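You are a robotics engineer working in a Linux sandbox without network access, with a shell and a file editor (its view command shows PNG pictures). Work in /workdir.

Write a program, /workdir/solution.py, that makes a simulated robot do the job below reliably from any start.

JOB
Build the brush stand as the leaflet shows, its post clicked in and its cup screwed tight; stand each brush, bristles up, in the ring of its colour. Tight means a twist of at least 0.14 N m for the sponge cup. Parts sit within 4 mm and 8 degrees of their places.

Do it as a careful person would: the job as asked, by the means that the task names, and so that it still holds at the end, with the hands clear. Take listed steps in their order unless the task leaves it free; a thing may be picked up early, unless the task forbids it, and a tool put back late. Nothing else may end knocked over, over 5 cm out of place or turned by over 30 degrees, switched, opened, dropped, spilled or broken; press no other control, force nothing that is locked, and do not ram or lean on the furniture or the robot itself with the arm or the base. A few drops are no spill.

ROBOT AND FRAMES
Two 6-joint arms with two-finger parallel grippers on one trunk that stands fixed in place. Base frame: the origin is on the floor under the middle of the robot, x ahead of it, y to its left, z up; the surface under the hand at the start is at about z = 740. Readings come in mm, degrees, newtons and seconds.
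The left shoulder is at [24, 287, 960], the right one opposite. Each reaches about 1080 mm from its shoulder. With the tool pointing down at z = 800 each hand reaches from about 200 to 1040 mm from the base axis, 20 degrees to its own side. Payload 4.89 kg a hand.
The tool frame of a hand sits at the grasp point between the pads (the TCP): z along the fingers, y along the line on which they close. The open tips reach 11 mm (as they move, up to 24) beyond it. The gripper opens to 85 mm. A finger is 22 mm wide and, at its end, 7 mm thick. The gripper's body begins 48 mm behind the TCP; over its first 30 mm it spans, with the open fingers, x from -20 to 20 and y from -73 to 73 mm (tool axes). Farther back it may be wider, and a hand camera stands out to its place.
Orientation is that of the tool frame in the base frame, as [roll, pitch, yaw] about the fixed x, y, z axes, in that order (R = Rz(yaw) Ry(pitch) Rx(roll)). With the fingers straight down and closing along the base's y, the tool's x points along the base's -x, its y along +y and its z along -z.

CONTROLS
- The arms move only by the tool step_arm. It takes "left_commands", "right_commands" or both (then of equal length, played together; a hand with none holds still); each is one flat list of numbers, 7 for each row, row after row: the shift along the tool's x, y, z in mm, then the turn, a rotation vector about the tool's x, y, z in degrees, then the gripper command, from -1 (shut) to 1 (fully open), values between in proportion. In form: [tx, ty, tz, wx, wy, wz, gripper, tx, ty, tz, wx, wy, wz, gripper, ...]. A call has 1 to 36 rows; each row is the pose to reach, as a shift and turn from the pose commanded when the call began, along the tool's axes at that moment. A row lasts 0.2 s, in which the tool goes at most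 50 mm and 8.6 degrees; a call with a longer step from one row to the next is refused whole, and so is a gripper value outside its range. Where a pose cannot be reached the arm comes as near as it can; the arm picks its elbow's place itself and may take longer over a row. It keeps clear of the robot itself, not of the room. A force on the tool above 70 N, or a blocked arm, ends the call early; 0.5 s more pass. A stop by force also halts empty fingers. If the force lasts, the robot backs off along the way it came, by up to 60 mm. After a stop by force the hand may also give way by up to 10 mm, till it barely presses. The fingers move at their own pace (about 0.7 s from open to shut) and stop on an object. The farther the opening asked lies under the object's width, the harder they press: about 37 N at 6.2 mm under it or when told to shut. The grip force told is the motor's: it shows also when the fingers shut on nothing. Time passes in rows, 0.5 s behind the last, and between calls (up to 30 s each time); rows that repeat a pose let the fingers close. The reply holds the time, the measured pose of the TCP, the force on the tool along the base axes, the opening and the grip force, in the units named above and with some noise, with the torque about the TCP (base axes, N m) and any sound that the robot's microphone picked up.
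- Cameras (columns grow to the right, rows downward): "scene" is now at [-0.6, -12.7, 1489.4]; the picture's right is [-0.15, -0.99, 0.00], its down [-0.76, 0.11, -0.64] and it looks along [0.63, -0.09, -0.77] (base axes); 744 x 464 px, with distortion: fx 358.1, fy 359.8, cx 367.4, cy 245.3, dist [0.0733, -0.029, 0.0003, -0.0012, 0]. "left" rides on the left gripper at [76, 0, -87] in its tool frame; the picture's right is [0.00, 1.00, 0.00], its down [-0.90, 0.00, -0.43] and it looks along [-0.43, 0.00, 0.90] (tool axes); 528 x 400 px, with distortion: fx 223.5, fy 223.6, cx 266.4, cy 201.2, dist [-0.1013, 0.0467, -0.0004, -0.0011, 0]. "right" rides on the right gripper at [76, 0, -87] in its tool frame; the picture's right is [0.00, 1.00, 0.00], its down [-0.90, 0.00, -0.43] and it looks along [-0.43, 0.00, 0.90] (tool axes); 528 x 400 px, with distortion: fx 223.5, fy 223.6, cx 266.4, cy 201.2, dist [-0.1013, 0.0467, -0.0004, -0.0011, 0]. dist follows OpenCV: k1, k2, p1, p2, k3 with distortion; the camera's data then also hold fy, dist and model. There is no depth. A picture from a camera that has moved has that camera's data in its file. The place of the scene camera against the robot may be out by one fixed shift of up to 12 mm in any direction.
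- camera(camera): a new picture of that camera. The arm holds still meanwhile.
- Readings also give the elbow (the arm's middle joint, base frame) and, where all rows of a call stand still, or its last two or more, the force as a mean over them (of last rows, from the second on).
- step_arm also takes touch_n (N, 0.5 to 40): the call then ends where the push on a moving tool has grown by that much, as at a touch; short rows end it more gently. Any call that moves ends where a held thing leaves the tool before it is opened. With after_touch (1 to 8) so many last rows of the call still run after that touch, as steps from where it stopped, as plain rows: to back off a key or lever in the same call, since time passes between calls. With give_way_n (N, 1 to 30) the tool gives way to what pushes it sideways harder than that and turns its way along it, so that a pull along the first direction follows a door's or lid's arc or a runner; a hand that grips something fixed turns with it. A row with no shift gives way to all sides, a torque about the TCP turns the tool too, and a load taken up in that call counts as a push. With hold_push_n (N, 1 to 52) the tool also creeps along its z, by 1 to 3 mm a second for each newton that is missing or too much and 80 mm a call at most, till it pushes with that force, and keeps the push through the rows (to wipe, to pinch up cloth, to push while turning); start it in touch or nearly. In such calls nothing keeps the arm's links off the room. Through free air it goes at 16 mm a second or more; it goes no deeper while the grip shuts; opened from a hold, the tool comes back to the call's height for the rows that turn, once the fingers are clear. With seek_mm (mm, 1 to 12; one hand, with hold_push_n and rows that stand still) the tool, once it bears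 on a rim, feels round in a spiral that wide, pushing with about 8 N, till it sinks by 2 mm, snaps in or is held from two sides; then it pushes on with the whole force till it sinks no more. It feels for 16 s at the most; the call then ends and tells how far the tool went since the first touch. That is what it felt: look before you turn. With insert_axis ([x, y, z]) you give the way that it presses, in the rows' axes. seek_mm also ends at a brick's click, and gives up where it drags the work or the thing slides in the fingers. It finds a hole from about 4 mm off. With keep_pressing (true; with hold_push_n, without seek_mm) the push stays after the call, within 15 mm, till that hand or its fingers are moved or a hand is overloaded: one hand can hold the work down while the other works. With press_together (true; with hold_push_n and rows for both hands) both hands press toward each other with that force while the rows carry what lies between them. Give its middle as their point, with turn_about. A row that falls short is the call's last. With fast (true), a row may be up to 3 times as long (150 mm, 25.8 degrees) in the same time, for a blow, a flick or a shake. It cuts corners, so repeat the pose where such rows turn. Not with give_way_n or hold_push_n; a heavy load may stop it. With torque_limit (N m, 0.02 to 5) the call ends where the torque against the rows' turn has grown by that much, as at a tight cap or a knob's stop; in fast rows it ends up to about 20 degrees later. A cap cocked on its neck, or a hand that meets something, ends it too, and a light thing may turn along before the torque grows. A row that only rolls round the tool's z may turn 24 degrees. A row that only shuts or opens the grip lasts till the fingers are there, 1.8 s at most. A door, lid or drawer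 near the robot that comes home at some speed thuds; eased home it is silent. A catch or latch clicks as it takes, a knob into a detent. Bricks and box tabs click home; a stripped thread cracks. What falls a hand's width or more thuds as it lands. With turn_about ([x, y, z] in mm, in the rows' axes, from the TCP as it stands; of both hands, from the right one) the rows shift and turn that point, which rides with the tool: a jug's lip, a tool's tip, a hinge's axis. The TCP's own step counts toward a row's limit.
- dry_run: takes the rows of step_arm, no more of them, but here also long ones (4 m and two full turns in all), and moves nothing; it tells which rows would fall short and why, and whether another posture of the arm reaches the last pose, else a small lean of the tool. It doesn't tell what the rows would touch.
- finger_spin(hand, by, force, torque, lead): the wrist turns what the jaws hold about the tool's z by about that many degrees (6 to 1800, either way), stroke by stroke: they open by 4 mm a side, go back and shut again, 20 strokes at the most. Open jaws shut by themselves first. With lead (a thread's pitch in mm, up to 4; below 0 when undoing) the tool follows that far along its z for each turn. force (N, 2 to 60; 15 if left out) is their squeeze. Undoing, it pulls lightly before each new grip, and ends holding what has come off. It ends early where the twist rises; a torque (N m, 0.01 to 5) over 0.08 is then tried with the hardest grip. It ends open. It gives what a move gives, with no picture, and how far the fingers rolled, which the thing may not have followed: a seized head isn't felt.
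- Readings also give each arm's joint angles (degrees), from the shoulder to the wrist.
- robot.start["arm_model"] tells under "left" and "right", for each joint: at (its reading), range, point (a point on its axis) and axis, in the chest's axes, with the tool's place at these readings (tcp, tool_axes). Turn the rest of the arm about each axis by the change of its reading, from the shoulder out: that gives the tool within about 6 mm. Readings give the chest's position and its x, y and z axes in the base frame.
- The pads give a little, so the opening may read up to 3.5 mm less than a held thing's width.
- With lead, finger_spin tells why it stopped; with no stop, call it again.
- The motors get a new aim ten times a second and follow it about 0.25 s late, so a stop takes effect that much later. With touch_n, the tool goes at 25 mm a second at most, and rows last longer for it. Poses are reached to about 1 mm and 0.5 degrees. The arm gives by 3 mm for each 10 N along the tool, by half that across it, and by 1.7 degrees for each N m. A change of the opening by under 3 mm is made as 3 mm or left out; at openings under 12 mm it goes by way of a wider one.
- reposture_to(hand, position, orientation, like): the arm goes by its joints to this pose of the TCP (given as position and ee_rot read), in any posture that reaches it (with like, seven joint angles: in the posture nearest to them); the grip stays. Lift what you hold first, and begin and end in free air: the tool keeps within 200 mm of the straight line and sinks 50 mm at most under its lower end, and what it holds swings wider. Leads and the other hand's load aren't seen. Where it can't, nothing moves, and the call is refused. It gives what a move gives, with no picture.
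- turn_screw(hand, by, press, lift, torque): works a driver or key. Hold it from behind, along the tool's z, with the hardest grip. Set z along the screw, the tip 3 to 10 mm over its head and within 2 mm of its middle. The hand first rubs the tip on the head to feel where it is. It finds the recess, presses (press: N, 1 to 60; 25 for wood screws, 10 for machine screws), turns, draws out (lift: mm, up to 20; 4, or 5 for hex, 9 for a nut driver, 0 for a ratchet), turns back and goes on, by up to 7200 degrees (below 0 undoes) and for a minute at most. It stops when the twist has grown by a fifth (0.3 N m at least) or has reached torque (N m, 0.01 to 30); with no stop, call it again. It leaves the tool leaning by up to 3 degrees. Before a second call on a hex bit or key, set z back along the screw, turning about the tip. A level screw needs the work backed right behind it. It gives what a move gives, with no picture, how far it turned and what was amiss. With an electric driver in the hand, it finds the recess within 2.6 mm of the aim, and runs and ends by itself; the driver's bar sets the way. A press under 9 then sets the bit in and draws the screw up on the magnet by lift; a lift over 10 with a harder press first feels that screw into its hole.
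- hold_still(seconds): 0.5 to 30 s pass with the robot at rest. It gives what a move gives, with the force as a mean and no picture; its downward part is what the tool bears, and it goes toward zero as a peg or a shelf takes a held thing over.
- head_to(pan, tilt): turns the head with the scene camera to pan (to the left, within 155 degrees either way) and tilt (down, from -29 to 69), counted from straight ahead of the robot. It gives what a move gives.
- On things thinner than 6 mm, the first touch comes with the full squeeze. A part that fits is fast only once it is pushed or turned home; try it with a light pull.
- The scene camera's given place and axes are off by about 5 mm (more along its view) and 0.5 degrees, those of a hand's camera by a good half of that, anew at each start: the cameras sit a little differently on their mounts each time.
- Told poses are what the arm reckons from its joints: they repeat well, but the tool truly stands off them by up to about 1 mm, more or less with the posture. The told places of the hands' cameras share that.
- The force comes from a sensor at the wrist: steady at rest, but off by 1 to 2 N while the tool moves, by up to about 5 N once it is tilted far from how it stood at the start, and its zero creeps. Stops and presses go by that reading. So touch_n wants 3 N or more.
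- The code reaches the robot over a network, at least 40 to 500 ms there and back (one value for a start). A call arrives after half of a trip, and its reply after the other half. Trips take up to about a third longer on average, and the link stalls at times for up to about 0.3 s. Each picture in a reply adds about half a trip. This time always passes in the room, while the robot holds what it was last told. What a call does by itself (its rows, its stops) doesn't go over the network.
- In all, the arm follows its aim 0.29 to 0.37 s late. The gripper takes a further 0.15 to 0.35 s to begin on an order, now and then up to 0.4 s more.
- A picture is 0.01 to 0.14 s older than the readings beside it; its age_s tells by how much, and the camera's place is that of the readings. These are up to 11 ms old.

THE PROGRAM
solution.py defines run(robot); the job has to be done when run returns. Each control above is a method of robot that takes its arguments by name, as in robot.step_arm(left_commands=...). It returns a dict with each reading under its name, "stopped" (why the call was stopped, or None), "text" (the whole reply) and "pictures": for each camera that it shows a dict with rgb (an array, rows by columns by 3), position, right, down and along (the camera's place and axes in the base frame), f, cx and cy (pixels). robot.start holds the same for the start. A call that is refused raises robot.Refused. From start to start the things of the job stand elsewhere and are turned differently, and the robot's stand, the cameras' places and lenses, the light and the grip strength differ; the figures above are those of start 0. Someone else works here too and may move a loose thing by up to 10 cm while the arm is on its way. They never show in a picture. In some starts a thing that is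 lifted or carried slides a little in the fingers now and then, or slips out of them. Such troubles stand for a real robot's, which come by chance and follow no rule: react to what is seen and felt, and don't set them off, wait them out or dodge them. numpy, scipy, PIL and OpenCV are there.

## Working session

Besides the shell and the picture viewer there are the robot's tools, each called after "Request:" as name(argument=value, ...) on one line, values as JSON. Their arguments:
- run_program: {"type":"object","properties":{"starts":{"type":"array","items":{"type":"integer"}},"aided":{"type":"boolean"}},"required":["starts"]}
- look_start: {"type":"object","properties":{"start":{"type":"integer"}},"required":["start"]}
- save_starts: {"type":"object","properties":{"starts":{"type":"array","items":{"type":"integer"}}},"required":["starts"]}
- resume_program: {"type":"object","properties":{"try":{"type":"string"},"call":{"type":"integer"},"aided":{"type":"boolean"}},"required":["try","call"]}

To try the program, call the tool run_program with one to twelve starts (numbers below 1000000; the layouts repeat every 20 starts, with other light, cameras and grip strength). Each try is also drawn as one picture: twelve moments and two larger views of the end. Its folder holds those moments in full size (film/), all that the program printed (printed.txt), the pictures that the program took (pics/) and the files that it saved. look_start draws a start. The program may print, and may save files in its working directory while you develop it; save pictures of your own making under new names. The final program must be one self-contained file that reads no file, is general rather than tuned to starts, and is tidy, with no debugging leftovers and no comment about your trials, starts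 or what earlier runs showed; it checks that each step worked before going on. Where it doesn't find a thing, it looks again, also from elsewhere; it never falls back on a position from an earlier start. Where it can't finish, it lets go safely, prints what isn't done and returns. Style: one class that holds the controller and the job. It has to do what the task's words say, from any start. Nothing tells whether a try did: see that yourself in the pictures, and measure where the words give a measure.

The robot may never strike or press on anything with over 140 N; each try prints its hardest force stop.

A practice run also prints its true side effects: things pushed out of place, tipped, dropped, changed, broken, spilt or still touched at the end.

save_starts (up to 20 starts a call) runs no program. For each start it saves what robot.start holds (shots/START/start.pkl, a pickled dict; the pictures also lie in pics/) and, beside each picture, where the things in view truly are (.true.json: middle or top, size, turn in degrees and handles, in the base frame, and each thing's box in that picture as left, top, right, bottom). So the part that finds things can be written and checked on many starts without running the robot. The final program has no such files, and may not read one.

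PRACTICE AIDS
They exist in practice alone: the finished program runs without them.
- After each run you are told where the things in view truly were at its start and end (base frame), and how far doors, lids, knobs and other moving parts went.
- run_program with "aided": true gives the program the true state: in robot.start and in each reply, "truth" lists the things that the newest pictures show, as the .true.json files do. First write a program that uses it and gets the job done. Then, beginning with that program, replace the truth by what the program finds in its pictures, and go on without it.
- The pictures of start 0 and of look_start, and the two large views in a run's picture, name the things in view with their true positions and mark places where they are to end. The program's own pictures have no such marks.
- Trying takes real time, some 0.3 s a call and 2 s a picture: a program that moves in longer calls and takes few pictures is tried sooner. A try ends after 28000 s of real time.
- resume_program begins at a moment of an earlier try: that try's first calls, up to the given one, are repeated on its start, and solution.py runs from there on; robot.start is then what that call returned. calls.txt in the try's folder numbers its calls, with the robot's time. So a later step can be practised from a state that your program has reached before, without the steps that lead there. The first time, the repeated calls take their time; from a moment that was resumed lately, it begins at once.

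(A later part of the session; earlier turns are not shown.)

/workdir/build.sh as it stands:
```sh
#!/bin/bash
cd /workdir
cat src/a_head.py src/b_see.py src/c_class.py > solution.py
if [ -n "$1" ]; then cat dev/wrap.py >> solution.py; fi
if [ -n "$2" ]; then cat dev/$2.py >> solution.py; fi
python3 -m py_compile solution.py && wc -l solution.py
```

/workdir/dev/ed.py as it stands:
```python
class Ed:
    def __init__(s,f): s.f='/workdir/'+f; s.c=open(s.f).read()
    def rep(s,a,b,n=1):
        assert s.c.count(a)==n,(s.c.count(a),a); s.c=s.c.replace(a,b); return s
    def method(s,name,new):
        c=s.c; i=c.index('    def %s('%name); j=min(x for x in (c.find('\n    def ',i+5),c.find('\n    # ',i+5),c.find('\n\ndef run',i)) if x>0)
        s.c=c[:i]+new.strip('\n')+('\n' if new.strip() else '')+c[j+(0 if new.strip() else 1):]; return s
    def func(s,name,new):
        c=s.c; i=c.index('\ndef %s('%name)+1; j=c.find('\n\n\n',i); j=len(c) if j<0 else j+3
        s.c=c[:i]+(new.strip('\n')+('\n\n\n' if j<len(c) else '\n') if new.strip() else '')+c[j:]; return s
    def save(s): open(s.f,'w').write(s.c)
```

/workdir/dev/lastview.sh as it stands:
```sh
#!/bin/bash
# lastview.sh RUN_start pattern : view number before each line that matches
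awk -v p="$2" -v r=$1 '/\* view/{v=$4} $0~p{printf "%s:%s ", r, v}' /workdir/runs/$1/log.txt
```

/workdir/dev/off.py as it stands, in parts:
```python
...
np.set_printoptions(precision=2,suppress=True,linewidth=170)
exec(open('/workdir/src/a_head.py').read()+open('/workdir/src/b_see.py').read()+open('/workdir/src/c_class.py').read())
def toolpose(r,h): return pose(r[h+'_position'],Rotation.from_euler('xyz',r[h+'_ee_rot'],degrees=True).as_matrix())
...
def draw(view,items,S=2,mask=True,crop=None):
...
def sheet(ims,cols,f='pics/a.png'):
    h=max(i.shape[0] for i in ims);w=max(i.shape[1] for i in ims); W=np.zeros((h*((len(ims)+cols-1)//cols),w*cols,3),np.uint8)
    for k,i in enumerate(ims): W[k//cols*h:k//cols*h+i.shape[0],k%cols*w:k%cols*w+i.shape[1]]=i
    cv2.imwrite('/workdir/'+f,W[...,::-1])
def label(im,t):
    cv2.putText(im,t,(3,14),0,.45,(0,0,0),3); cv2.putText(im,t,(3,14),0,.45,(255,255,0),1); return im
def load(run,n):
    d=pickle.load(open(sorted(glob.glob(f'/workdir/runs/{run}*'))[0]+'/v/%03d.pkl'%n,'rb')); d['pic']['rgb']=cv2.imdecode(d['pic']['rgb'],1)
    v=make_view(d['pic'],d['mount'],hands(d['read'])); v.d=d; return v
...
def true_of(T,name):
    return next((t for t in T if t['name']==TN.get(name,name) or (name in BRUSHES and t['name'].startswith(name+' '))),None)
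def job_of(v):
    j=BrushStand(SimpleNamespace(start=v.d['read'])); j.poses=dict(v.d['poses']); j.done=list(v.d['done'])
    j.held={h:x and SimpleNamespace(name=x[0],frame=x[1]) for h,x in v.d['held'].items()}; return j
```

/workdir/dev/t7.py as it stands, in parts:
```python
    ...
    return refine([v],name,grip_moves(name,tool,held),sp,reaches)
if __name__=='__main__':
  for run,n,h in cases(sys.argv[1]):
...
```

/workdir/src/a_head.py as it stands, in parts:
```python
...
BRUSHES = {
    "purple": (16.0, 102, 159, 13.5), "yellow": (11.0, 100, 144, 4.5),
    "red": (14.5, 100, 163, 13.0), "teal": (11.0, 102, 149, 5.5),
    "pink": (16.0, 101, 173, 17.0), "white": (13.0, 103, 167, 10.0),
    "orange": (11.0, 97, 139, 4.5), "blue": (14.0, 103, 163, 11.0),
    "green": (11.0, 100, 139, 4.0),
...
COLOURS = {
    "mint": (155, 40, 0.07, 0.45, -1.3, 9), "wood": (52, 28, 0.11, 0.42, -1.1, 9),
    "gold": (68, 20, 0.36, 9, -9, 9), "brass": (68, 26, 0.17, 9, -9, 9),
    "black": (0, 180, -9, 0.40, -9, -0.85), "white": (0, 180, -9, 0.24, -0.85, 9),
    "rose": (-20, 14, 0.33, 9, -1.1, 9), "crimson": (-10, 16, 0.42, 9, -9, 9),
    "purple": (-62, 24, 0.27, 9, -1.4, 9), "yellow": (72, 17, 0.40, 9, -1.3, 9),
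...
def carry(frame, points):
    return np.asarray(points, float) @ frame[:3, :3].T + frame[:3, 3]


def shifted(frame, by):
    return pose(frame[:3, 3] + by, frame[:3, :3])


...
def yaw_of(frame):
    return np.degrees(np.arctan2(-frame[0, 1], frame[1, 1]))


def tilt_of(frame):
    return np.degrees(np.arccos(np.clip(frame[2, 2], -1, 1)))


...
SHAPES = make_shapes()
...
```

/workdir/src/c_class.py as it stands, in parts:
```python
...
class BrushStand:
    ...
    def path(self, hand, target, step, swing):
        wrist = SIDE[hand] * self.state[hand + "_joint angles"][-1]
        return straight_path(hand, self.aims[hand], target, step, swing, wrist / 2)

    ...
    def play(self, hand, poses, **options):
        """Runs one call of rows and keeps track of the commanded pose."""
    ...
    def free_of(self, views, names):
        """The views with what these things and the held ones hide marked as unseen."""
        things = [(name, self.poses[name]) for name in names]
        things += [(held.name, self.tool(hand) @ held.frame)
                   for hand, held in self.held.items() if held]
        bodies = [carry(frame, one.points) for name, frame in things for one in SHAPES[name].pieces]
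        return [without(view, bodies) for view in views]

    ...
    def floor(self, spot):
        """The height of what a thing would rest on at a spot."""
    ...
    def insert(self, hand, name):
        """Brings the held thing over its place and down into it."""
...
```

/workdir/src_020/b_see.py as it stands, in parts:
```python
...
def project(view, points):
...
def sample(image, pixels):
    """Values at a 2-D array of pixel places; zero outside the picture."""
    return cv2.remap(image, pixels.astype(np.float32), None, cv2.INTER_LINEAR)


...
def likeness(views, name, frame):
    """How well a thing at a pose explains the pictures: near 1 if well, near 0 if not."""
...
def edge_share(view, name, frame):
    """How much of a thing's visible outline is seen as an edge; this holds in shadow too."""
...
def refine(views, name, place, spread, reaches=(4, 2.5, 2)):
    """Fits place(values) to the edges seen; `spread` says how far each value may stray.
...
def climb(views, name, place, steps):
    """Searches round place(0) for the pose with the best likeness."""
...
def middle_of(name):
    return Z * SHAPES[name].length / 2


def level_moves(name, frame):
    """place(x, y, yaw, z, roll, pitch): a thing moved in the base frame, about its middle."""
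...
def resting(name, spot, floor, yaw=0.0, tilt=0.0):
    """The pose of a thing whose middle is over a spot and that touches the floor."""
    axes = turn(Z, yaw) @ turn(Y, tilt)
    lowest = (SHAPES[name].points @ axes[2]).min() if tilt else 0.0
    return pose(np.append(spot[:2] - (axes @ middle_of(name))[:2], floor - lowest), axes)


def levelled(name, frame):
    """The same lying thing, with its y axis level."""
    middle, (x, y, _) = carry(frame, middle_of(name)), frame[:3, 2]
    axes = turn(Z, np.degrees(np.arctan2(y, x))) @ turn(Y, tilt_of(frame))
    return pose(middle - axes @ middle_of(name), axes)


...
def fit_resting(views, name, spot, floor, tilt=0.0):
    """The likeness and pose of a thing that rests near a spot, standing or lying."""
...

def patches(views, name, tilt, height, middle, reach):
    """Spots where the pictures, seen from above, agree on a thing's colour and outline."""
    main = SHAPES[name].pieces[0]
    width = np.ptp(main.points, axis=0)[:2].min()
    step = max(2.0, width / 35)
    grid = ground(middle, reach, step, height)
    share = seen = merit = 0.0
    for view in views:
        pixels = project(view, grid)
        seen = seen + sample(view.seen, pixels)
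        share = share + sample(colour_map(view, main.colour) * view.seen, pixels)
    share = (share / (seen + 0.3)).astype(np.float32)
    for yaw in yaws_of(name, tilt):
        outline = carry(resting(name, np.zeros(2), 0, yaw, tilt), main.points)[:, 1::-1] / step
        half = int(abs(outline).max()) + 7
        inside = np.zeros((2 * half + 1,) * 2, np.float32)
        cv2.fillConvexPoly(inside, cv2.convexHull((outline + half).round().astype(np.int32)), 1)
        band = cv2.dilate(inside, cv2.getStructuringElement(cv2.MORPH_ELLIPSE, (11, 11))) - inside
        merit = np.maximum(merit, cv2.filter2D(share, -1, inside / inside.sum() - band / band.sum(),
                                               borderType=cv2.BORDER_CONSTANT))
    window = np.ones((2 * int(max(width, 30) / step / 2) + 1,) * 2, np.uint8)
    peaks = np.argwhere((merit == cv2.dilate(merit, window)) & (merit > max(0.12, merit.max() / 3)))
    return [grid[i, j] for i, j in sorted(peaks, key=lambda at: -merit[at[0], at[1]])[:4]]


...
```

View /workdir/pics/a.png

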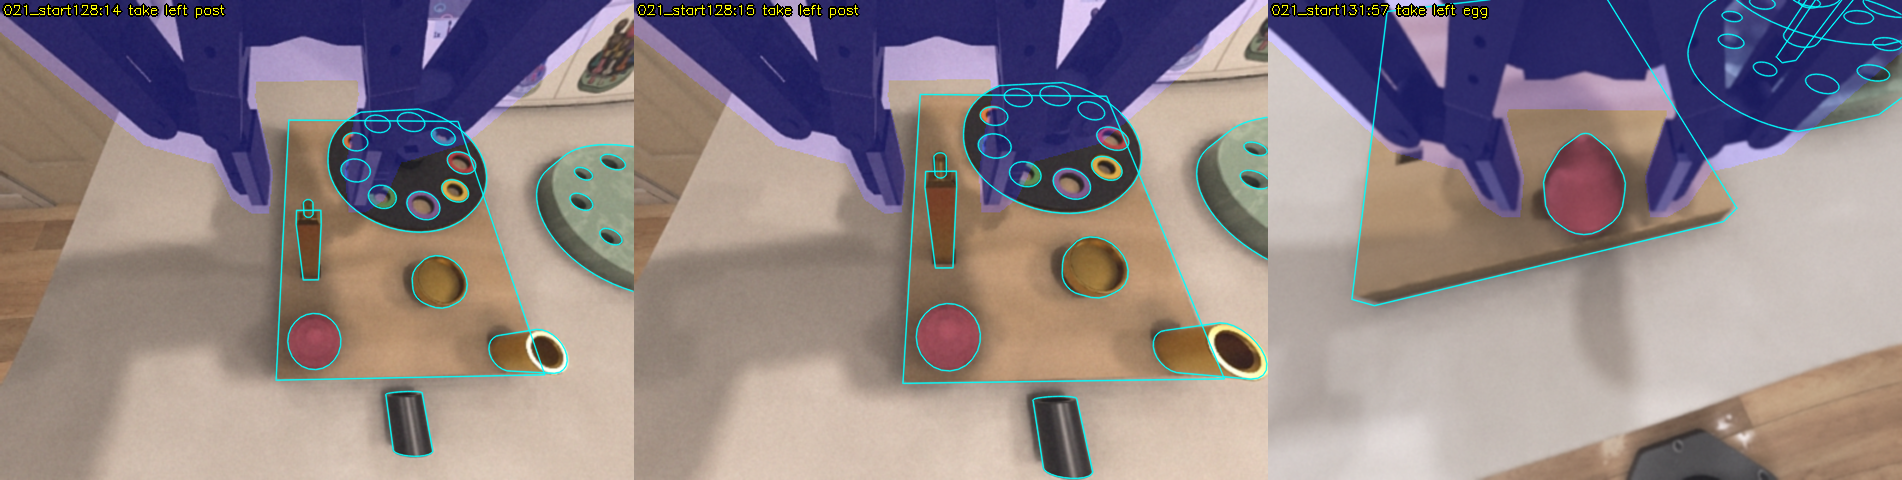

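```bash
cd /workdir && for s in 121 124 129 130 131; do dev/lastview.sh 021_start$s CORRECTED; done; echo; cat > dev/held.py <<'E'
# held.py S R COLS run:n ... : crop round the held thing
exec(open('/workdir/dev/off.py').read())
S=float(sys.argv[1]); ims=[]
for a in sys.argv[4:]:
    run,n=a.split(':'); v=load(run,int(n)); h=v.d['camera']; name,H=v.d['held'][h]; T=toolpose(v.d['read'],h)@H
    ims.append(label(draw(v,[(name,T)] if S>0 else [],S=abs(S),mask=False,crop=(carry(T,middle_of(name)),float(sys.argv[2]))),f"{run[4:]}:{n} {name}"))
sheet(ims,int(sys.argv[3]))
E
python3 dev/held.py 1.6 130 4 $(for s in 121 124 129 130 131; do dev/lastview.sh 021_start$s CORRECTED; done | tr ' ' '\n' | sed -n '1p;3,9p'); grep -A45 "> take left gold" runs/021_start121/log.txt | grep "\. \|held" | cut -c1-200
```

```text
021_start121:42 021_start121:64 021_start124:65 021_start129:25 021_start130:74 021_start130:94 021_start130:95 021_start131:17 021_start131:105 
 208.8        [(np.float64(0.04), array([15., -0.,  0.]), 51), (np.float64(0.14), array([-30.2,  -0. ,   0. ]), 51)]
 213.1     . step l [492.9 238.5 910.2] [15.2  0.1 -0. ] F [-0.5  0.1  0. ] g 50.7 0.1   
 214.7     . step l [492.8 239.4 858.6] [14.8 -0.1  0.1] F [-0.2 -0.3 -0.2] g 50.7 0.0   
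 214.7     < measure True cpu 0.0 gold sleeve [493.2 239.1 776. ] yaw 0.0 tilt 0.0 | err [-1.8  0.1  0. ] yaw 260.0 tilt 0
 217.6     . step l [493.4 239.6 824. ] [14.8 -0.1  0.1] F [-0.9 -0.3  0.5] g 50.7 0.0 {'touch_n': 5}  
 217.6     < measure True cpu 0.0 gold sleeve [493. 239. 776.] yaw 0.0 tilt 0.0 | err [-2. -0.  0.] yaw 260.0 tilt 0
 220.3     . step l [493.4 239.5 793.8] [14.8 -0.1  0.1] F [-0.5 -0.3 -0.1] g 50.7 0.1 {'touch_n': 5}  
 220.3     < measure True cpu 0.1 gold sleeve [492.9 238.9 776. ] yaw 0.0 tilt 0.0 | err [-2.1 -0.1  0. ] yaw 260.0 tilt 0
 222.4     . step l [493.4 239.6 794. ] [14.8 -0.1  0.1] F [-0.5  0.  -0.1] g 26.8 34.6   
 224.4    . step l [493.  239.5 809.9] [14.8 -0.1  0.1] F [-0.5  0.  -0.8] g 26.8 34.5 {'touch_n': 6}  
 226.3    . step l [492.7 239.3 930.3] [14.8 -0.1  0.1] F [-0.2 -0.3 -0.8] g 26.8 34.7   
 229.0    . step l [570.3   0.4 929.6] [-30.3  -0.2  -0.3] F [-0.5 -0.1 -0.6] g 26.8 34.8   
 229.0      held [ 4.6 -0.  41.3] [ -5.1   0.  -57.1] gold sleeve [567.8   1.8 908.2] yaw -45.0 tilt 5.3 | err [-3.2  1.8  9.2] yaw 217.0 tilt 0
 229.0      CORRECTED gold sleeve [-3.4  2.  -3.5] turn 5.2 was  err [-1.3  0.7 12.8] yaw 217.0 tilt 0
            disc [574.6   1.1 808. ] yaw -0.1 tilt 0.0 | err [-1.4  0.1  0. ] yaw 0.0 tilt 0 
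            foot [574.6   1.1 751. ] yaw -0.1 tilt 0.0 | err [-1.4  1.1  0. ] yaw 0.0 tilt 0 
            black sleeve [570.6   1.1 780. ] yaw -0.1 tilt 0.0 | err [-1.4  1.1  0. ] yaw 191.0 tilt 0
            foot [574.6   1.1 751. ] yaw -0.1 tilt 0.0 | err [-1.4  1.1  0. ] yaw 0.0 tilt 0 
            disc [574.6   1.1 808. ] yaw -0.1 tilt 0.0 | err [-1.4  0.1  0. ] yaw 0.0 tilt 0
 230.9    . step l [570.9   0.9 916.2] [-30.3   4.9   0. ] F [-0.5 -0.4 -0.3] g 26.8 35.0   
 232.4    . step l [571.7   0.4 915.1] [-30.3   4.9   0. ] F [-0.8 -0.5 -0.2] g 26.8 34.9   
 234.0    . step l [571.3  -0.2 905.4] [-30.3   4.9   0. ] F [-0.3 -0.8 -0.6] g 26.8 34.7 {'touch_n': 4} stopped in row 4 (left hand): TOUCH 
 238.5    . step l [570.8   0.8 873.5] [-30.3   4.9   0. ] F [-1.6  0.7 -0.7] g 26.4 35.2 {'touch_n': 6} stopped in row 19 (left hand): TOUCH 
 240.3    . step l [570.7   1.  871.2] [-30.3   4.9   0. ] F [-1.1  0.  -1.4] g 26.4 34.5 {'touch_n': 6} stopped in row 5 (left hand): TOUCH 
```

View /workdir/pics/a.png

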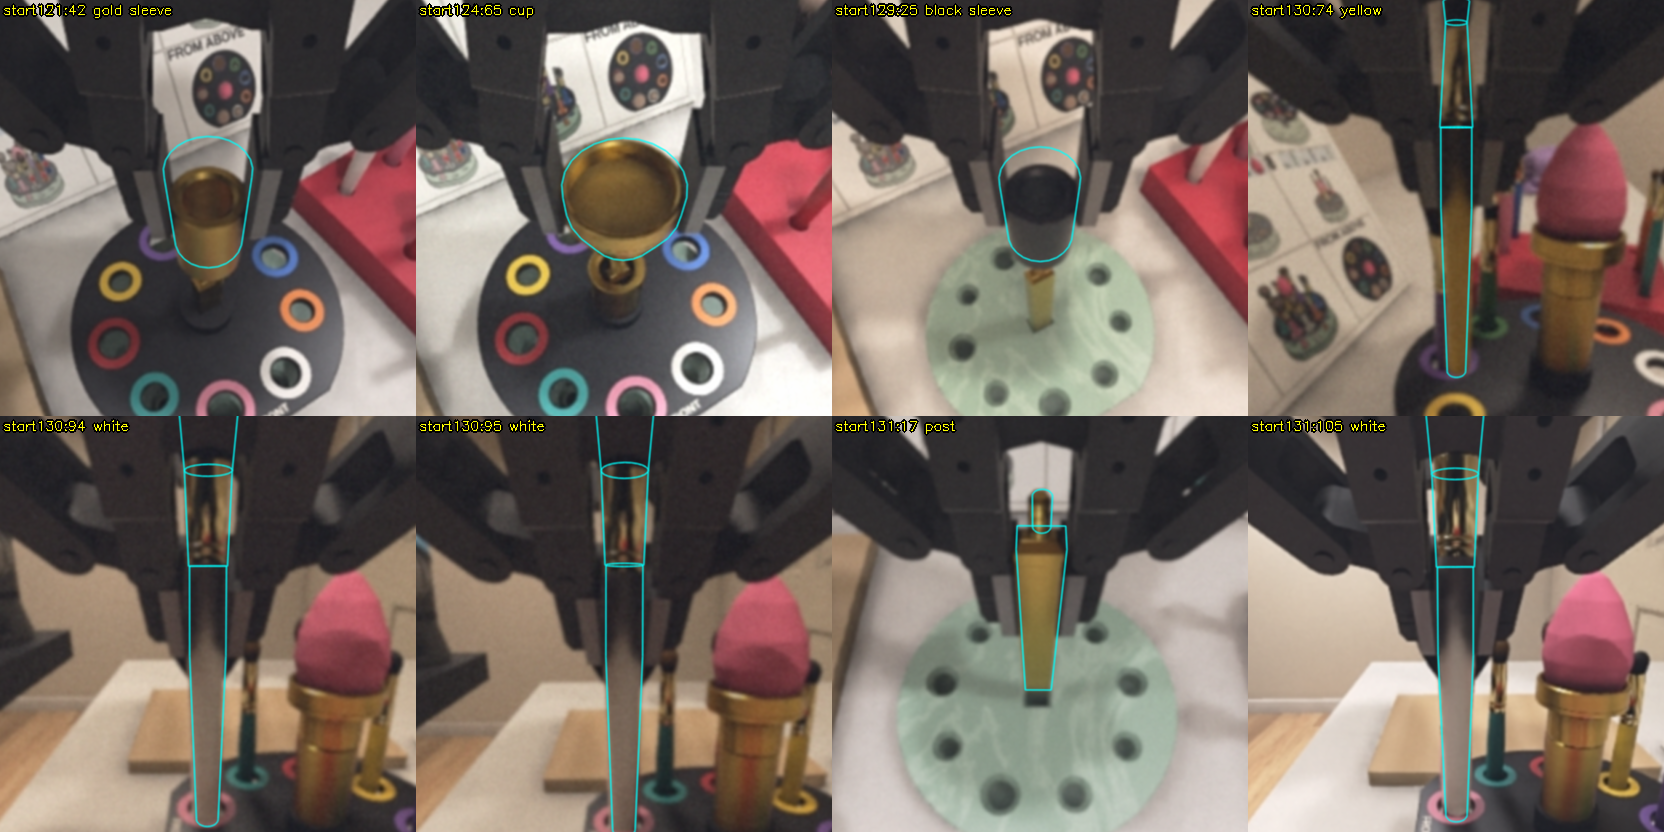

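```bash
cd /workdir && grep -n " 49[4-8]\.[0-9]" runs/021_start129/calls.txt | cut -c1-160; for f in runs/02[01]*/log.txt; do echo -n "${f:5:12} "; grep -m1 -A1 "> insert left post" $f | grep -o "g 1[34].*" | tr '\n' ' '; awk '/> (take|pick) left egg/{p=1} /> release left/{p=0} p&&/ \. step/{for(i=1;i<=NF;i++) if($i=="g"&&$(i+1)<45) printf "%s/%s ", $(i+1), $(i+2)}' $f | cut -c1-130; echo; done | grep -v '^$'; cat > dev/e11.py <<'E'
def _experiment(job):
    h='left'; job.openings[h]=63
    for o in (31, 27, 23, 18, 34, 0):
        out=[]
        def rd(r): out.append('%s/%s%s'%(job.state[h+'_opening'],job.state[h+'_grasp_force'],'!' if r and r['stopped'] else ''))
        base=job.aims[h]
        job.openings[h]=o; rd(job.play(h,[base]*2)); rd(job.play(h,[base]*2))
        for z in (8,16,8,0):
            rd(job.play(h,[shifted(base,z*Z)]*3))
        job.openings[h]=63; job.play(h,[base]*3)
        print(o,*out)
E
./build.sh dev e11
```

```text
251:251 494.8 s step_arm
252:252 494.9 s camera
253:253 497.2 s step_arm
254:254 498.4 s step_arm
020_start105 g 14.0 32.5    33.2/3.7 33.2/3.3 33.2/3.4 33.2/3.2 33.2/3.4 33.2/2.8 
020_start106 g 14.0 38.9    32.8/2.6 32.8/3.4 32.8/3.2 32.8/3.2 32.8/2.9 32.8/3.1 
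020_start107 g 14.0 41.6    
020_start109 g 13.9 34.8    32.9/2.9 32.9/3.1 32.9/2.8 32.9/3.5 32.9/2.9 32.9/4.1 32.9/3.3 32.9/3.3 32.9/2.7 
020_start110 g 13.9 39.4    32.3/3.8 32.3/3.2 32.3/3.0 32.3/4.0 32.3/3.0 32.3/3.1 32.3/3.1 32.3/3.6 32.3/3.4 32.3/3.5 32.3/3.2 32.3/3.1 32.3/3.5 32.3/3.7 29.9
020_start111 g 14.0 24.0    33.2/3.6 33.2/2.9 33.2/2.8 33.2/3.2 33.2/3.1 33.2/3.5 33.2/3.2 
020_start113 g 14.0 22.0    32.4/3.4 32.4/3.4 32.4/3.6 32.4/4.2 32.4/3.0 32.4/3.1 32.4/3.6 32.4/3.2 
020_start117 g 13.9 26.0    32.4/3.9 32.4/3.3 32.4/3.7 32.4/3.6 32.4/4.0 32.4/3.2 32.4/3.9 32.4/4.0 32.4/3.7 32.4/3.3 32.4/3.5 32.4/4.3 32.4/3.6 29.2/17.6 
021_start120 g 14.0 22.5    32.8/2.9 32.8/3.8 32.8/3.3 32.8/3.8 32.8/3.3 32.8/3.1 
021_start121 g 14.1 34.9    30.4/6.6 30.4/5.9 30.4/6.3 30.4/6.4 30.4/6.3 30.4/6.8 30.4/5.4 30.4/5.9 
021_start122 g 14.0 27.4    38.0/1.5 32.8/3.6 33.2/3.3 33.2/3.1 32.8/3.2 32.8/3.0 33.2/3.0 32.8/2.5 
021_start123 g 14.0 26.5    33.1/3.0 33.1/2.6 33.1/3.3 33.1/2.7 33.1/3.2 32.8/3.0 
021_start124 g 14.0 36.7    32.7/2.9 32.7/3.7 32.7/3.3 32.7/3.4 32.7/3.8 32.7/3.5 
021_start125 g 13.9 37.7    33.3/3.3 33.3/3.5 33.3/3.0 33.3/3.5 33.3/2.9 32.6/3.7 
021_start126 g 14.0 33.1    32.8/7.1 32.0/4.4 32.0/4.1 32.0/3.7 32.0/3.9 32.0/3.7 
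021_start127 g 13.9 32.5    32.9/3.1 32.9/3.6 32.9/3.1 32.9/3.8 32.9/3.4 32.9/3.7 32.9/3.5 
021_start128 
021_start129 g 14.0 29.9    33.3/9.4 35.6/1.8 40.3/1.7 32.5/1.0 32.0/2.2 39.3/1.4 32.0/2.3 34.1/16.0 30.7/5.2 30.7/5.3 30.7/5.3 30.7/5.3 30.7/5.3 30.7/4.4 30.
021_start130 g 14.1 33.3    32.8/3.5 32.8/3.4 32.8/2.9 32.3/3.4 32.3/3.2 32.3/3.1 32.8/3.3 32.3/2.7 
021_start131 g 13.9 30.8    38.8/1.9 31.3/5.1 31.6/4.7 30.9/4.9 30.9/5.0 30.9/4.9 30.9/5.3 30.9/5.6 30.9/5.0 30.9/5.4 30.9/5.8 30.9/5.0 
1581 solution.py
```

Request:
resume_program(try="021_start129", call=252, aided=true)

```text
start 129: the program ran to its end; ended at 561 s after 42 calls; force stops 0; side effects: none; picture: runs/022_start129/film.png
truly, at the start (base frame, mm): black sleeve middle [414.0, 255.0, 774.0], turned 85.0 degrees; guide disc middle [589.0, 195.0, 766.0], turned -88.0 degrees; gold sleeve middle [369.0, 232.0, 754.0], turned 81.0 degrees; blending egg middle [424.0, 120.0, 783.0], turned -88.0 degrees; pink powder brush middle [563.0, -288.0, 832.0], turned -90.0 degrees; teal crease brush middle [414.0, -227.0, 820.0], turned -90.0 degrees; red blush brush middle [489.0, -228.0, 828.0], turned -90.0 degrees; yellow shadow brush middle [413.0, -347.0, 818.0], turned -90.0 degrees; purple buffing brush middle [488.0, -348.0, 826.0], turned -90.0 degrees; green brow brush middle [488.0, -288.0, 816.0], turned -90.0 degrees; blue contour brush middle [563.0, -348.0, 828.0], turned -90.0 degrees; orange smudge brush middle [413.0, -287.0, 816.0], turned -90.0 degrees; white highlight brush middle [564.0, -228.0, 830.0], turned -90.0 degrees; gold post middle [481.0, 270.0, 805.0], turned -88.0 degrees; sponge cup middle [454.0, 186.0, 769.0], turned -88.0 degrees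; parts board middle [537.0, 193.0, 748.0], turned -88.0 degrees
truly, at the end (base frame, mm): guide disc middle [526.0, -49.0, 808.0], turned -90.0 degrees; gold sleeve middle [522.0, -49.0, 838.0], turned -25.0 degrees; blending egg middle [425.0, 119.0, 783.0], turned -87.0 degrees; pink powder brush middle [563.0, -288.0, 832.0], turned -90.0 degrees; teal crease brush middle [414.0, -227.0, 820.0], turned -90.0 degrees; red blush brush middle [489.0, -228.0, 828.0], turned -90.0 degrees; yellow shadow brush middle [413.0, -347.0, 818.0], turned -90.0 degrees; purple buffing brush middle [488.0, -348.0, 826.0], turned -90.0 degrees; green brow brush middle [488.0, -288.0, 816.0], turned -90.0 degrees; blue contour brush middle [563.0, -348.0, 828.0], turned -90.0 degrees; orange smudge brush middle [413.0, -287.0, 816.0], turned -90.0 degrees; white highlight brush middle [564.0, -228.0, 830.0], turned -90.0 degrees; sponge cup middle [521.0, -49.0, 872.0], turned -128.0 degrees; parts board middle [537.0, 193.0, 748.0], turned -88.0 degrees; marble foot middle [525.0, -49.0, 751.0], turned -90.0 degrees; brush block middle [488.0, -288.0, 758.0], turned -90.0 degrees
31 34.1/5.6! 34.3/7.2! 31.2/4.9 31.2/5.3 31.2/4.2 31.2/5.0
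27 29.6/5.7 29.1/7.5 29.1/7.2 29.1/7.5 29.1/7.7 29.1/7.1
23 26.8/13.3 26.8/13.7 26.8/13.1 26.8/13.9 26.8/13.9 26.8/13.8
18 24.4/26.0 24.4/25.6 24.4/26.4 24.4/25.6 24.4/25.8 24.4/26.2
34 35.1/3.7! 34.8/1.9 34.8/1.8 34.8/1.7 34.8/1.9 34.8/1.8
0 23.9/29.7 23.9/29.1 23.9/29.2 23.9/30.7 23.9/29.8 23.9/29.8
real 36 cpu 1
```

```bash
cd /workdir && grep -A42 -m1 "> install left cup" runs/021_start124/log.txt | grep -v "\. step\|\* view" | cut -c1-200; grep  -A3 "> choose_grasp left cup" runs/021_start124/log.txt | cut -c1-200; grep "< study.*cup" runs/021_start124/log.txt | cut -c1-200; grep -B3 -A3 "> choose_grasp right red" runs/021_start127/log.txt | cut -c1-200;  grep -A1 "> choose_grasp right" runs/021_start127/log.txt | grep array | cut -c1-200; grep -B1 "< find_brushes" runs/021_start127/log.txt | cut -c1-200
```

```text
 233.1  > install left cup
 233.1   > fetch left cup
 233.1    > study left cup
 244.4     > search ['cup']
 244.4      > sightings cup
 244.4         [(0.68, [536, 320, 758], 69), (0.67, [532, 320, 754], 0)]
 244.4     < search [] cpu 0.1 cup [535.8 320.1 757.9] yaw -160.9 tilt 69.0 | err [ 2.8  4.1 -0.1] yaw -75.0 tilt 68
 244.4    < study True cpu 0.4 cup [536.  320.3 757.7] yaw -161.8 tilt 63.0 | err [ 3.   4.3 -0.3] yaw -75.0 tilt 68
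 244.4    > take left cup
 244.4     > choose_grasp left cup
 244.4        []
 244.4     < choose_grasp  cpu 0.0
 244.4    < take  cpu 0.0 cup [536.  320.3 757.7] yaw -161.8 tilt 63.0 | err [ 3.   4.3 -0.3] yaw -75.0 tilt 68
 244.4    > take left cup
 244.4     > choose_grasp left cup
 244.4        []
 244.4     < choose_grasp  cpu 0.1
 244.4    < take  cpu 0.1 cup [536.  320.3 757.7] yaw -161.8 tilt 63.0 | err [ 3.   4.3 -0.3] yaw -75.0 tilt 68
 244.4   ! fetch RuntimeError('there is no free way to take the cup')
 244.4  ! install RuntimeError('there is no free way to take the cup')
 244.4  > recover left cup
 256.9   > find_stand right
 264.6    > locate disc ['foot', 'post', 'black sleeve', 'gold sleeve']
 264.6    < locate  cpu 2.3 
            disc [675.8 -50.3 808. ] yaw 0.1 tilt 0.0 | err [-0.2 -1.3  0. ] yaw 0.0 tilt 0 
 244.4     > choose_grasp left cup
 244.4        []
 244.4     < choose_grasp  cpu 0.0
 244.4    < take  cpu 0.0 cup [536.  320.3 757.7] yaw -161.8 tilt 63.0 | err [ 3.   4.3 -0.3] yaw -75.0 tilt 68
--
 244.4     > choose_grasp left cup
 244.4        []
 244.4     < choose_grasp  cpu 0.1
 244.4    < take  cpu 0.1 cup [536.  320.3 757.7] yaw -161.8 tilt 63.0 | err [ 3.   4.3 -0.3] yaw -75.0 tilt 68
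--
 299.6     > choose_grasp left cup
 299.6        [(np.float64(0.11), array([ 98.1, -25.3,   0. ]), 65), (np.float64(0.08), array([-30.,  45.,   0.]), 65)]
 299.6     < choose_grasp  cpu 3.5
 306.5     . step l [528.  356.9 892. ] [ 97.9 -25.1  -0.1] F [-1.5  1.1 -2.3] g 65.1 0.1   
--
 348.1     > choose_grasp left cup
 348.1        [(np.float64(0.03), array([-15.,  -0.,   0.]), 65), (np.float64(0.02), array([-29.9,  -0. ,   0. ]), 65)]
 348.1     < choose_grasp  cpu 0.7
 352.8     . step l [677.4 197.2 903.3] [-14.9   0.1   0.2] F [ 0.2  0.4 -0.7] g 64.8 0.0   
 244.4    < study True cpu 0.4 cup [536.  320.3 757.7] yaw -161.8 tilt 63.0 | err [ 3.   4.3 -0.3] yaw -75.0 tilt 68
 299.6    < study True cpu 0.4 cup [533.9 316.2 757.6] yaw 98.1 tilt 70.3 | err [ 0.9  0.2 -0.4] yaw -75.0 tilt 68
 348.1    < study True cpu 0.4 cup [677.  196.4 769.5] yaw -0.0 tilt 0.0 | err [0.  1.4 0.5] yaw 164.0 tilt 0
 548.1  > install right red
 548.1   > fetch right red
 548.1    > take right red
 548.1     > choose_grasp right red
 548.1        [(np.float64(0.2), array([-120.,   45.,    0.]), 38.5), (np.float64(0.09), array([-30.7,  45. ,  -0. ]), 38.5)]
 548.1     < choose_grasp  cpu 1.9
 552.2     . step r [656.7 133.3 965.7] [-75.7  35.    0.2] F [ 0.  -0.3 -0.4] g 38.4 0.1   
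--
 683.9     < study True cpu 1.4 red [ 607.8 -114.8  784.2] yaw -19.6 tilt 80.9 | err [-26.2  22.2 -43.8] yaw -14.0 tilt 0
 683.9    < find True cpu 3.0 red [ 607.8 -114.8  784.2] yaw -19.6 tilt 80.9 | err [-26.2  22.2 -43.8] yaw -14.0 tilt 0
 683.9    > take right red
 683.9     > choose_grasp right red
 683.9        []
 683.9     < choose_grasp  cpu 0.1
 683.9    < take  cpu 0.1 red [ 607.8 -114.8  784.2] yaw -19.6 tilt 80.9 | err [-26.2  22.2 -43.8] yaw -14.0 tilt 0
 683.9    > take right red
 683.9     > choose_grasp right red
 683.9        []
 683.9     < choose_grasp  cpu 0.2
 683.9    < take  cpu 0.2 red [ 607.8 -114.8  784.2] yaw -19.6 tilt 80.9 | err [-26.2  22.2 -43.8] yaw -14.0 tilt 0
--
 762.8     < search [] cpu 0.9 red [544.8 -97.4 785.4] yaw 72.7 tilt 88.0 | err [-89.2  39.6 -42.6] yaw -13.0 tilt 0
 762.8    < study True cpu 1.2 red [544.3 -99.8 782.6] yaw 73.4 tilt 79.4 | err [-89.7  37.2 -45.4] yaw -13.0 tilt 0
 762.8    > take right red
 762.8     > choose_grasp right red
 762.8        []
 762.8     < choose_grasp  cpu 0.1
 762.8    < take  cpu 0.1 red [544.3 -99.8 782.6] yaw 73.4 tilt 79.4 | err [-89.7  37.2 -45.4] yaw -13.0 tilt 0
 762.8    > take right red
 762.8     > choose_grasp right red
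 762.8        []
 762.8     < choose_grasp  cpu 0.1
 762.8    < take  cpu 0.1 red [544.3 -99.8 782.6] yaw 73.4 tilt 79.4 | err [-89.7  37.2 -45.4] yaw -13.0 tilt 0
 433.1        [(np.float64(0.07), array([75., 45., -0.]), 40.0), (np.float64(0.09), array([119.3,  45. ,  -0. ]), 40.0)]
 468.6        [(np.float64(0.17), array([60., 35.,  0.]), 35.0), (np.float64(0.27), array([119.5,  35. ,  -0. ]), 35.0)]
 507.2        [(np.float64(0.03), array([-0., 35.,  0.]), 35.0), (np.float64(0.12), array([-75.5,  35. ,  -0. ]), 35.0)]
 548.1        [(np.float64(0.2), array([-120.,   45.,    0.]), 38.5), (np.float64(0.09), array([-30.7,  45. ,  -0. ]), 38.5)]
  15.7     {'purple': 0.38, 'yellow': 0.44, 'red': 0.24, 'teal': 0.31, 'pink': 0.29, 'white': 0.21, 'orange': 0.38, 'blue': 0.37, 'green': 0.22}
  15.7  < find_brushes  cpu 0.7 block [ 620.  -195.6  758. ] yaw 166.4 tilt 0.0 | err [0.  0.4 0. ] yaw -14.0 tilt 0
--
 596.5      {'red': 0.24, 'teal': 0.26, 'pink': 0.41, 'white': 0.19, 'orange': 0.4, 'blue': 0.37}
 596.5   < find_brushes  cpu 0.6 block [ 620.  -195.5  758. ] yaw 166.4 tilt 0.0 | err [0.  0.5 0. ] yaw -14.0 tilt 0
--
 720.5      {'red': 0.24, 'teal': 0.26, 'pink': 0.41, 'white': 0.17, 'orange': 0.39, 'blue': 0.37}
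 720.5   < find_brushes  cpu 0.5 block [ 619.8 -195.6  758. ] yaw 166.4 tilt 0.0 | err [-0.2  0.4  0. ] yaw -14.0 tilt 0
```

```bash
cd /workdir && cat > dev/t15.py <<'E'
exec(open('/workdir/dev/off.py').read())
def studies(pat,names=None):
  for run in sorted(glob.glob('/workdir/runs/'+pat)):
    try: L=open(run+'/log.txt').read().split('\n')
    except OSError: continue
    cur=None
    for l in L:
        if '> study' in l: cur=(l.split(None,4)[4].strip(),[])
        elif cur and '* view' in l: cur[1].append(int(l.split()[3]))
        elif cur and '< study' in l:
            if cur[1] and (not names or cur[0] in names): yield (run.split('/')[-1],*cur)
            cur=None
if __name__=='__main__':
  v=load('021_start128',15); T=v.d['poses']['post']; px=project(v,carry(T,[(-4.5,0,z) for z in range(15,105,15)]+[(4.5,0,z) for z in range(15,105,15)]+[(0,y,12) for y in (-30,20,40)]))[None]
  print(sample(v.hue,px).round(0),sample(v.chroma,px),sample(v.light,px),edge_share(v,'post',T),likeness([v],'post',T),sep='\n')
  c=[s for s in studies('021_start124',['cup'])]; print(c)
  ims=[]
  for n in c[0][2]+c[1][2][:1]:
    v=load('021_start124',n); ims.append(draw(v,[],S=4,mask=False,crop=(np.array([533,316,758.]),50)))
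  sheet(ims,4)
E
python3 dev/t15.py
```

```text
[[ 51.  59.  54.  53.  46.  38.  59.  54.  53.  46.  39.  33.  52.  54. -19.]]
[[0.37 0.48 0.47 0.51 0.55 0.56 0.5  0.47 0.52 0.55 0.56 0.58 0.2  0.15 0.01]]
[[-1.14 -0.92 -0.9  -0.94 -0.95 -0.96 -0.94 -0.9  -0.94 -0.95 -0.96 -1.01 -0.25 -0.61 -0.47]]
0.42909090909090913
0.28202283334078193
[('021_start124', 'cup', [44, 45, 46]), ('021_start124', 'cup', [53, 54, 55]), ('021_start124', 'cup', [59, 60, 61])]
```

View /workdir/pics/a.png

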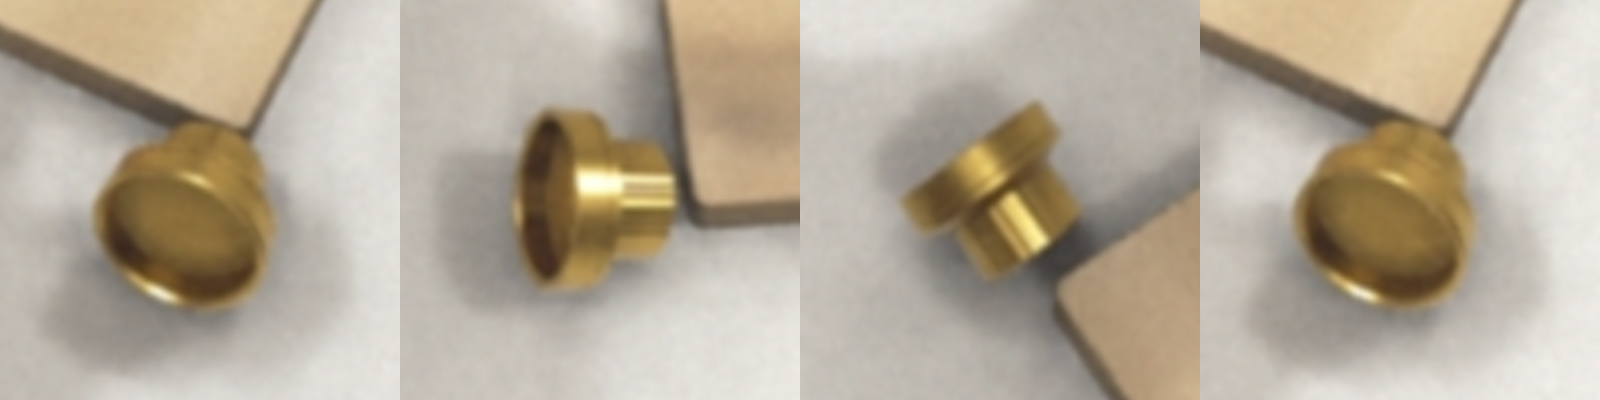

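```bash
cd /workdir && cat > /tmp/ed3.py <<'E'
import sys; sys.path.insert(0,'/workdir/dev')
from ed import Ed
b=Ed('src/b_see.py')
b.rep('''def patches(views''','''def fit_closely(views, name, spot, floor):
    """The pose of a loose thing near a spot, out of all the ways in which it may rest, with
    how well colours and edges together bear it out."""
    shape, fits = SHAPES[name], []
    starts = [(yaw, tilt) for tilt in shape.tilts for yaw in range(0, 360, 45)]
    for yaw, tilt in starts:
        frame = resting(name, spot, floor, yaw, tilt)
        fits.append(climb(views, name, level_moves(name, frame), (4, 4, 15)))
    frames = [levelled(name, refine(views, name, level_moves(name, frame), (5, 5, 8, 1, 5, 5)))
              for _, frame in sorted(fits, key=lambda fit: -fit[0])[:4]]
    if name not in BRUSHES:
        frame = fit_resting(views, name, spot, floor)[1]
        spread = (5, 5) if shape.alike == 15 else (5, 5, 3)
        frames.append(refine(views, name, level_moves(name, frame), spread))
    merits = [likeness(views, name, frame)
              + np.mean([edge_share(view, name, frame) for view in views]) for frame in frames]
    return max(merits), frames[np.argmax(merits)], merits, frames


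def patches(views''').save()
E
python3 /tmp/ed3.py; cat > dev/t16.py <<'E'
exec(open('/workdir/dev/t15.py').read().split("if __name__")[0])
from multiprocessing import Pool
if len(sys.argv)>2: COLOURS['gold']=(62,26,0.36,9,-9,9)
def one(c):
    run,name,ns=c; vs=[load(run,n) for n in ns]; j=job_of(vs[-1]); t=true_of(list(vs[-1].d['truth'].values()),name) or true_of(list(vs[0].d['truth'].values()),name)
    if t is None: return ''
    vs=j.free_of(vs,j.done); spot=np.array(t['centre'])+(3,-3,0); t0=time.time()
    m,f,ms,fs=fit_closely(vs,name,spot,j.floor(spot))
    up=ms[-1]; ly=max(ms[:-1])
    lying=20<t['tilt']<160
    if not lying and up>ly+0.25 and up>1.1: return ''
    return '%s %-12s tilt %3d up %.2f lying %s | err %s tilt %.0f yaw %.0f %.1fs'%(run,name,t['tilt'],up,np.array(ms[:-1]),carry(f,middle_of(name))-t['centre'],tilt_of(f),yaw_of(f),time.time()-t0)
cs=[c for p in ('01[6-9]*','02[01]*') for c in studies(p,['cup','egg','gold sleeve','black sleeve'])]
print(len(cs))
with Pool(8) as p: print('\n'.join(x for x in p.map(one,cs) if x))
E
nproc; OMP_NUM_THREADS=1 python3 dev/t16.py x
```

```text
2
111
017_start17 cup          tilt   0 up 1.42 lying [1.22 1.2  1.17 1.15] | err [ 1.84 -1.29  0.5 ] tilt 0 yaw -0 2.5s
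017_start17 egg          tilt  98 up 0.88 lying [1.61 1.6  1.61 1.61] | err [ 1.25 -1.26  0.65] tilt 99 yaw -178 4.8s
017_start17 egg          tilt  98 up 0.89 lying [1.73 1.74 1.73 1.74] | err [ 1.87 -0.91  0.49] tilt 97 yaw -143 5.0s
017_start17 egg          tilt  98 up 0.92 lying [1.7  1.69 1.71 1.71] | err [ 1.55 -1.03  0.43] tilt 97 yaw -142 4.7s
017_start17 egg          tilt  98 up 0.66 lying [1.69 1.69 1.69 1.69] | err [0.1  0.23 0.03] tilt 94 yaw -60 5.2s
017_start22 cup          tilt   0 up 1.24 lying [1.15 1.15 1.24 1.17] | err [3.32 2.17 4.67] tilt 56 yaw -158 2.4s
017_start23 cup          tilt   0 up 1.11 lying [1.13 1.17 1.08 1.02] | err [3.52 1.06 5.33] tilt 63 yaw 171 2.6s
017_start8 black sleeve tilt  90 up 0.63 lying [1.53 1.53 1.53 1.53] | err [ 0.26 -0.17  0.92] tilt 90 yaw 0 1.9s
017_start8 black sleeve tilt  90 up 0.49 lying [1.69 1.69 1.69 1.69] | err [-0.07 -0.98  0.7 ] tilt 90 yaw -0 2.2s
017_start8 gold sleeve  tilt   0 up 0.93 lying [0.47 0.47 0.48 0.48] | err [ 0.4  -0.77  0.  ] tilt 0 yaw -0 2.4s
017_start8 cup          tilt   0 up 1.22 lying [1.06 1.1  1.11 1.11] | err [ 0.56 -1.1   0.5 ] tilt 0 yaw -0 2.4s
020_start105 cup          tilt   0 up 1.34 lying [1.23 1.17 1.21 1.1 ] | err [0.81 0.88 0.5 ] tilt 0 yaw -0 2.3s
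020_start106 gold sleeve  tilt   0 up 0.76 lying [0.25 0.25 0.46 0.46] | err [0.37 0.25 0.  ] tilt 0 yaw -0 2.2s
020_start106 cup          tilt   0 up 1.17 lying [1.11 1.11 1.08 1.12] | err [0.78 0.65 0.5 ] tilt 0 yaw -0 2.5s
020_start107 gold sleeve  tilt   0 up 1.01 lying [0.4  0.4  0.39 0.39] | err [-0.87  0.56  0.  ] tilt 0 yaw -0 2.4s
020_start107 gold sleeve  tilt   0 up 0.00 lying [0. 0. 0. 0.] | err [  3.  -3. -20.] tilt 90 yaw -0 0.9s
020_start107 gold sleeve  tilt   0 up 0.00 lying [0. 0. 0. 0.] | err [  3.  -3. -20.] tilt 90 yaw -0 0.3s
020_start107 gold sleeve  tilt   0 up 0.25 lying [0. 0. 0. 0.] | err [ -0.37   3.36 -13.5 ] tilt 0 yaw -0 0.8s
020_start107 gold sleeve  tilt   0 up 0.73 lying [0. 0. 0. 0.] | err [ 25.73  41.75 -13.5 ] tilt 0 yaw -0 0.7s
020_start107 gold sleeve  tilt   0 up 0.34 lying [0. 0. 0. 0.] | err [  0.96   6.52 -13.5 ] tilt 0 yaw -0 0.6s
020_start109 gold sleeve  tilt  90 up 0.62 lying [1.46 1.46 1.46 1.46] | err [ 1.01  0.53 -0.76] tilt 89 yaw 171 2.5s
020_start109 gold sleeve  tilt  90 up 0.51 lying [1.36 1.36 1.36 1.36] | err [ 0.34  0.78 -0.52] tilt 90 yaw 60 2.4s
020_start109 cup          tilt   0 up 1.28 lying [1.23 1.19 1.15 1.17] | err [0.7  0.28 0.5 ] tilt 0 yaw -0 2.6s
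020_start110 cup          tilt   0 up 1.18 lying [1.2  1.16 1.1  1.1 ] | err [ 2.15 -1.59  5.47] tilt 61 yaw 175 2.4s
020_start110 egg          tilt 113 up 1.00 lying [1.69 1.68 1.7  1.62] | err [-0.19 -1.27  0.11] tilt 113 yaw 171 4.0s
020_start110 egg          tilt  98 up 0.82 lying [1.7  1.7  1.69 1.6 ] | err [-2.   -1.76  0.  ] tilt 95 yaw 62 5.2s
020_start111 cup          tilt   0 up 1.27 lying [1.2  1.22 1.24 1.17] | err [-1.6   0.56  0.5 ] tilt 0 yaw -0 2.4s
020_start113 black sleeve tilt  90 up 0.61 lying [1.68 1.68 1.68 1.68] | err [ 0.81 -0.26 -0.72] tilt 90 yaw 122 1.9s
020_start113 cup          tilt   0 up 1.29 lying [1.2  1.17 1.22 1.16] | err [ 0.12 -0.37  0.5 ] tilt 0 yaw -0 2.6s
020_start117 cup          tilt   0 up 1.36 lying [1.1  1.17 1.21 1.18] | err [-0.51 -1.4   0.5 ] tilt 0 yaw -0 2.5s
020_start117 cup          tilt   0 up 1.38 lying [1.16 1.11 1.19 1.22] | err [-0.24 -1.18  0.5 ] tilt 0 yaw -0 2.6s
020_start117 cup          tilt   0 up 1.36 lying [1.14 1.15 1.15 1.16] | err [ 0.2  -1.26  0.5 ] tilt 0 yaw -0 2.9s
020_start117 egg          tilt  98 up 0.96 lying [1.62 1.61 1.62 1.62] | err [-0.67 -0.47  0.35] tilt 98 yaw -178 4.6s
020_start117 egg          tilt  98 up 0.94 lying [1.73 1.73 1.73 1.73] | err [-1.09 -2.76 -0.15] tilt 94 yaw 66 4.9s
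021_start120 cup          tilt   0 up 1.32 lying [1.14 1.12 1.15 1.13] | err [-0.39  0.11  0.5 ] tilt 0 yaw -0 2.6s
021_start121 cup          tilt  69 up 1.00 lying [1.2  1.21 1.18 1.06] | err [-1.88 -0.4  -0.27] tilt 68 yaw 123 2.4s
021_start121 cup          tilt   0 up 1.19 lying [1.14 1.12 1.11 1.06] | err [-1.96  0.72  0.5 ] tilt 0 yaw -0 2.7s
021_start122 gold sleeve  tilt   0 up 0.91 lying [0.37 0.37 0.34 0.34] | err [-1.26 -0.85  0.  ] tilt 0 yaw -0 2.5s
021_start122 cup          tilt   0 up 1.31 lying [1.17 1.18 1.24 1.23] | err [-1.65 -0.62  0.5 ] tilt 0 yaw -0 2.6s
021_start123 cup          tilt   0 up 1.25 lying [1.19 1.12 1.15 1.14] | err [-0.43 -0.93  0.5 ] tilt 0 yaw -0 2.5s
021_start124 cup          tilt  68 up 0.90 lying [1.39 1.39 1.39 1.02] | err [ 0.94  0.2  -0.28] tilt 70 yaw 99 2.6s
021_start124 cup          tilt  68 up 0.96 lying [1.4  1.39 1.39 1.03] | err [ 0.93  0.19 -0.37] tilt 70 yaw 98 2.5s
021_start124 cup          tilt   0 up 1.28 lying [1.23 1.26 1.2  1.25] | err [0.04 1.35 0.5 ] tilt 0 yaw -0 2.8s
021_start125 gold sleeve  tilt   0 up 1.07 lying [0.41 0.41 0.52 0.52] | err [-1.06 -1.64  0.  ] tilt 0 yaw -0 2.2s
021_start125 cup          tilt   0 up 1.19 lying [1.07 1.1  1.19 1.09] | err [ 1.85 -1.08  5.77] tilt 62 yaw 177 2.7s
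021_start126 gold sleeve  tilt   0 up 0.95 lying [0.4 0.4 0.4 0.4] | err [0.49 0.92 0.  ] tilt 0 yaw -0 2.2s
021_start126 cup          tilt   0 up 1.28 lying [1.11 1.17 1.14 1.13] | err [0.03 1.41 0.5 ] tilt 0 yaw -0 3.0s
021_start127 cup          tilt   0 up 1.33 lying [1.2  1.24 1.15 1.11] | err [2.01 0.32 0.5 ] tilt 0 yaw -0 2.5s
021_start129 gold sleeve  tilt  90 up 0.61 lying [1.35 1.35 1.34 1.34] | err [ 0.77 -1.14 -0.58] tilt 90 yaw 171 2.2s
021_start129 gold sleeve  tilt  90 up 0.59 lying [1.43 1.43 1.43 1.43] | err [ 0.01 -0.97 -0.4 ] tilt 90 yaw 61 2.0s
021_start129 cup          tilt   0 up 1.33 lying [1.24 1.24 1.24 1.22] | err [ 0.46 -0.96  0.5 ] tilt 0 yaw -0 2.6s
021_start130 gold sleeve  tilt   0 up 1.04 lying [0.43 0.43 0.42 0.42] | err [-0.5  -0.29  0.  ] tilt 0 yaw -0 0.6s
021_start130 cup          tilt   0 up 1.27 lying [1.12 1.11 1.16 1.2 ] | err [-0.54 -0.34  0.5 ] tilt 0 yaw -0 1.9s
021_start130 egg          tilt 113 up 0.99 lying [1.68 1.69 1.67 1.67] | err [ 0.75 -0.75  1.06] tilt 112 yaw 172 1.8s
021_start131 cup          tilt   0 up 1.37 lying [1.24 1.25 1.15 1.13] | err [ 1.41 -0.01  0.5 ] tilt 0 yaw -0 1.5s
```

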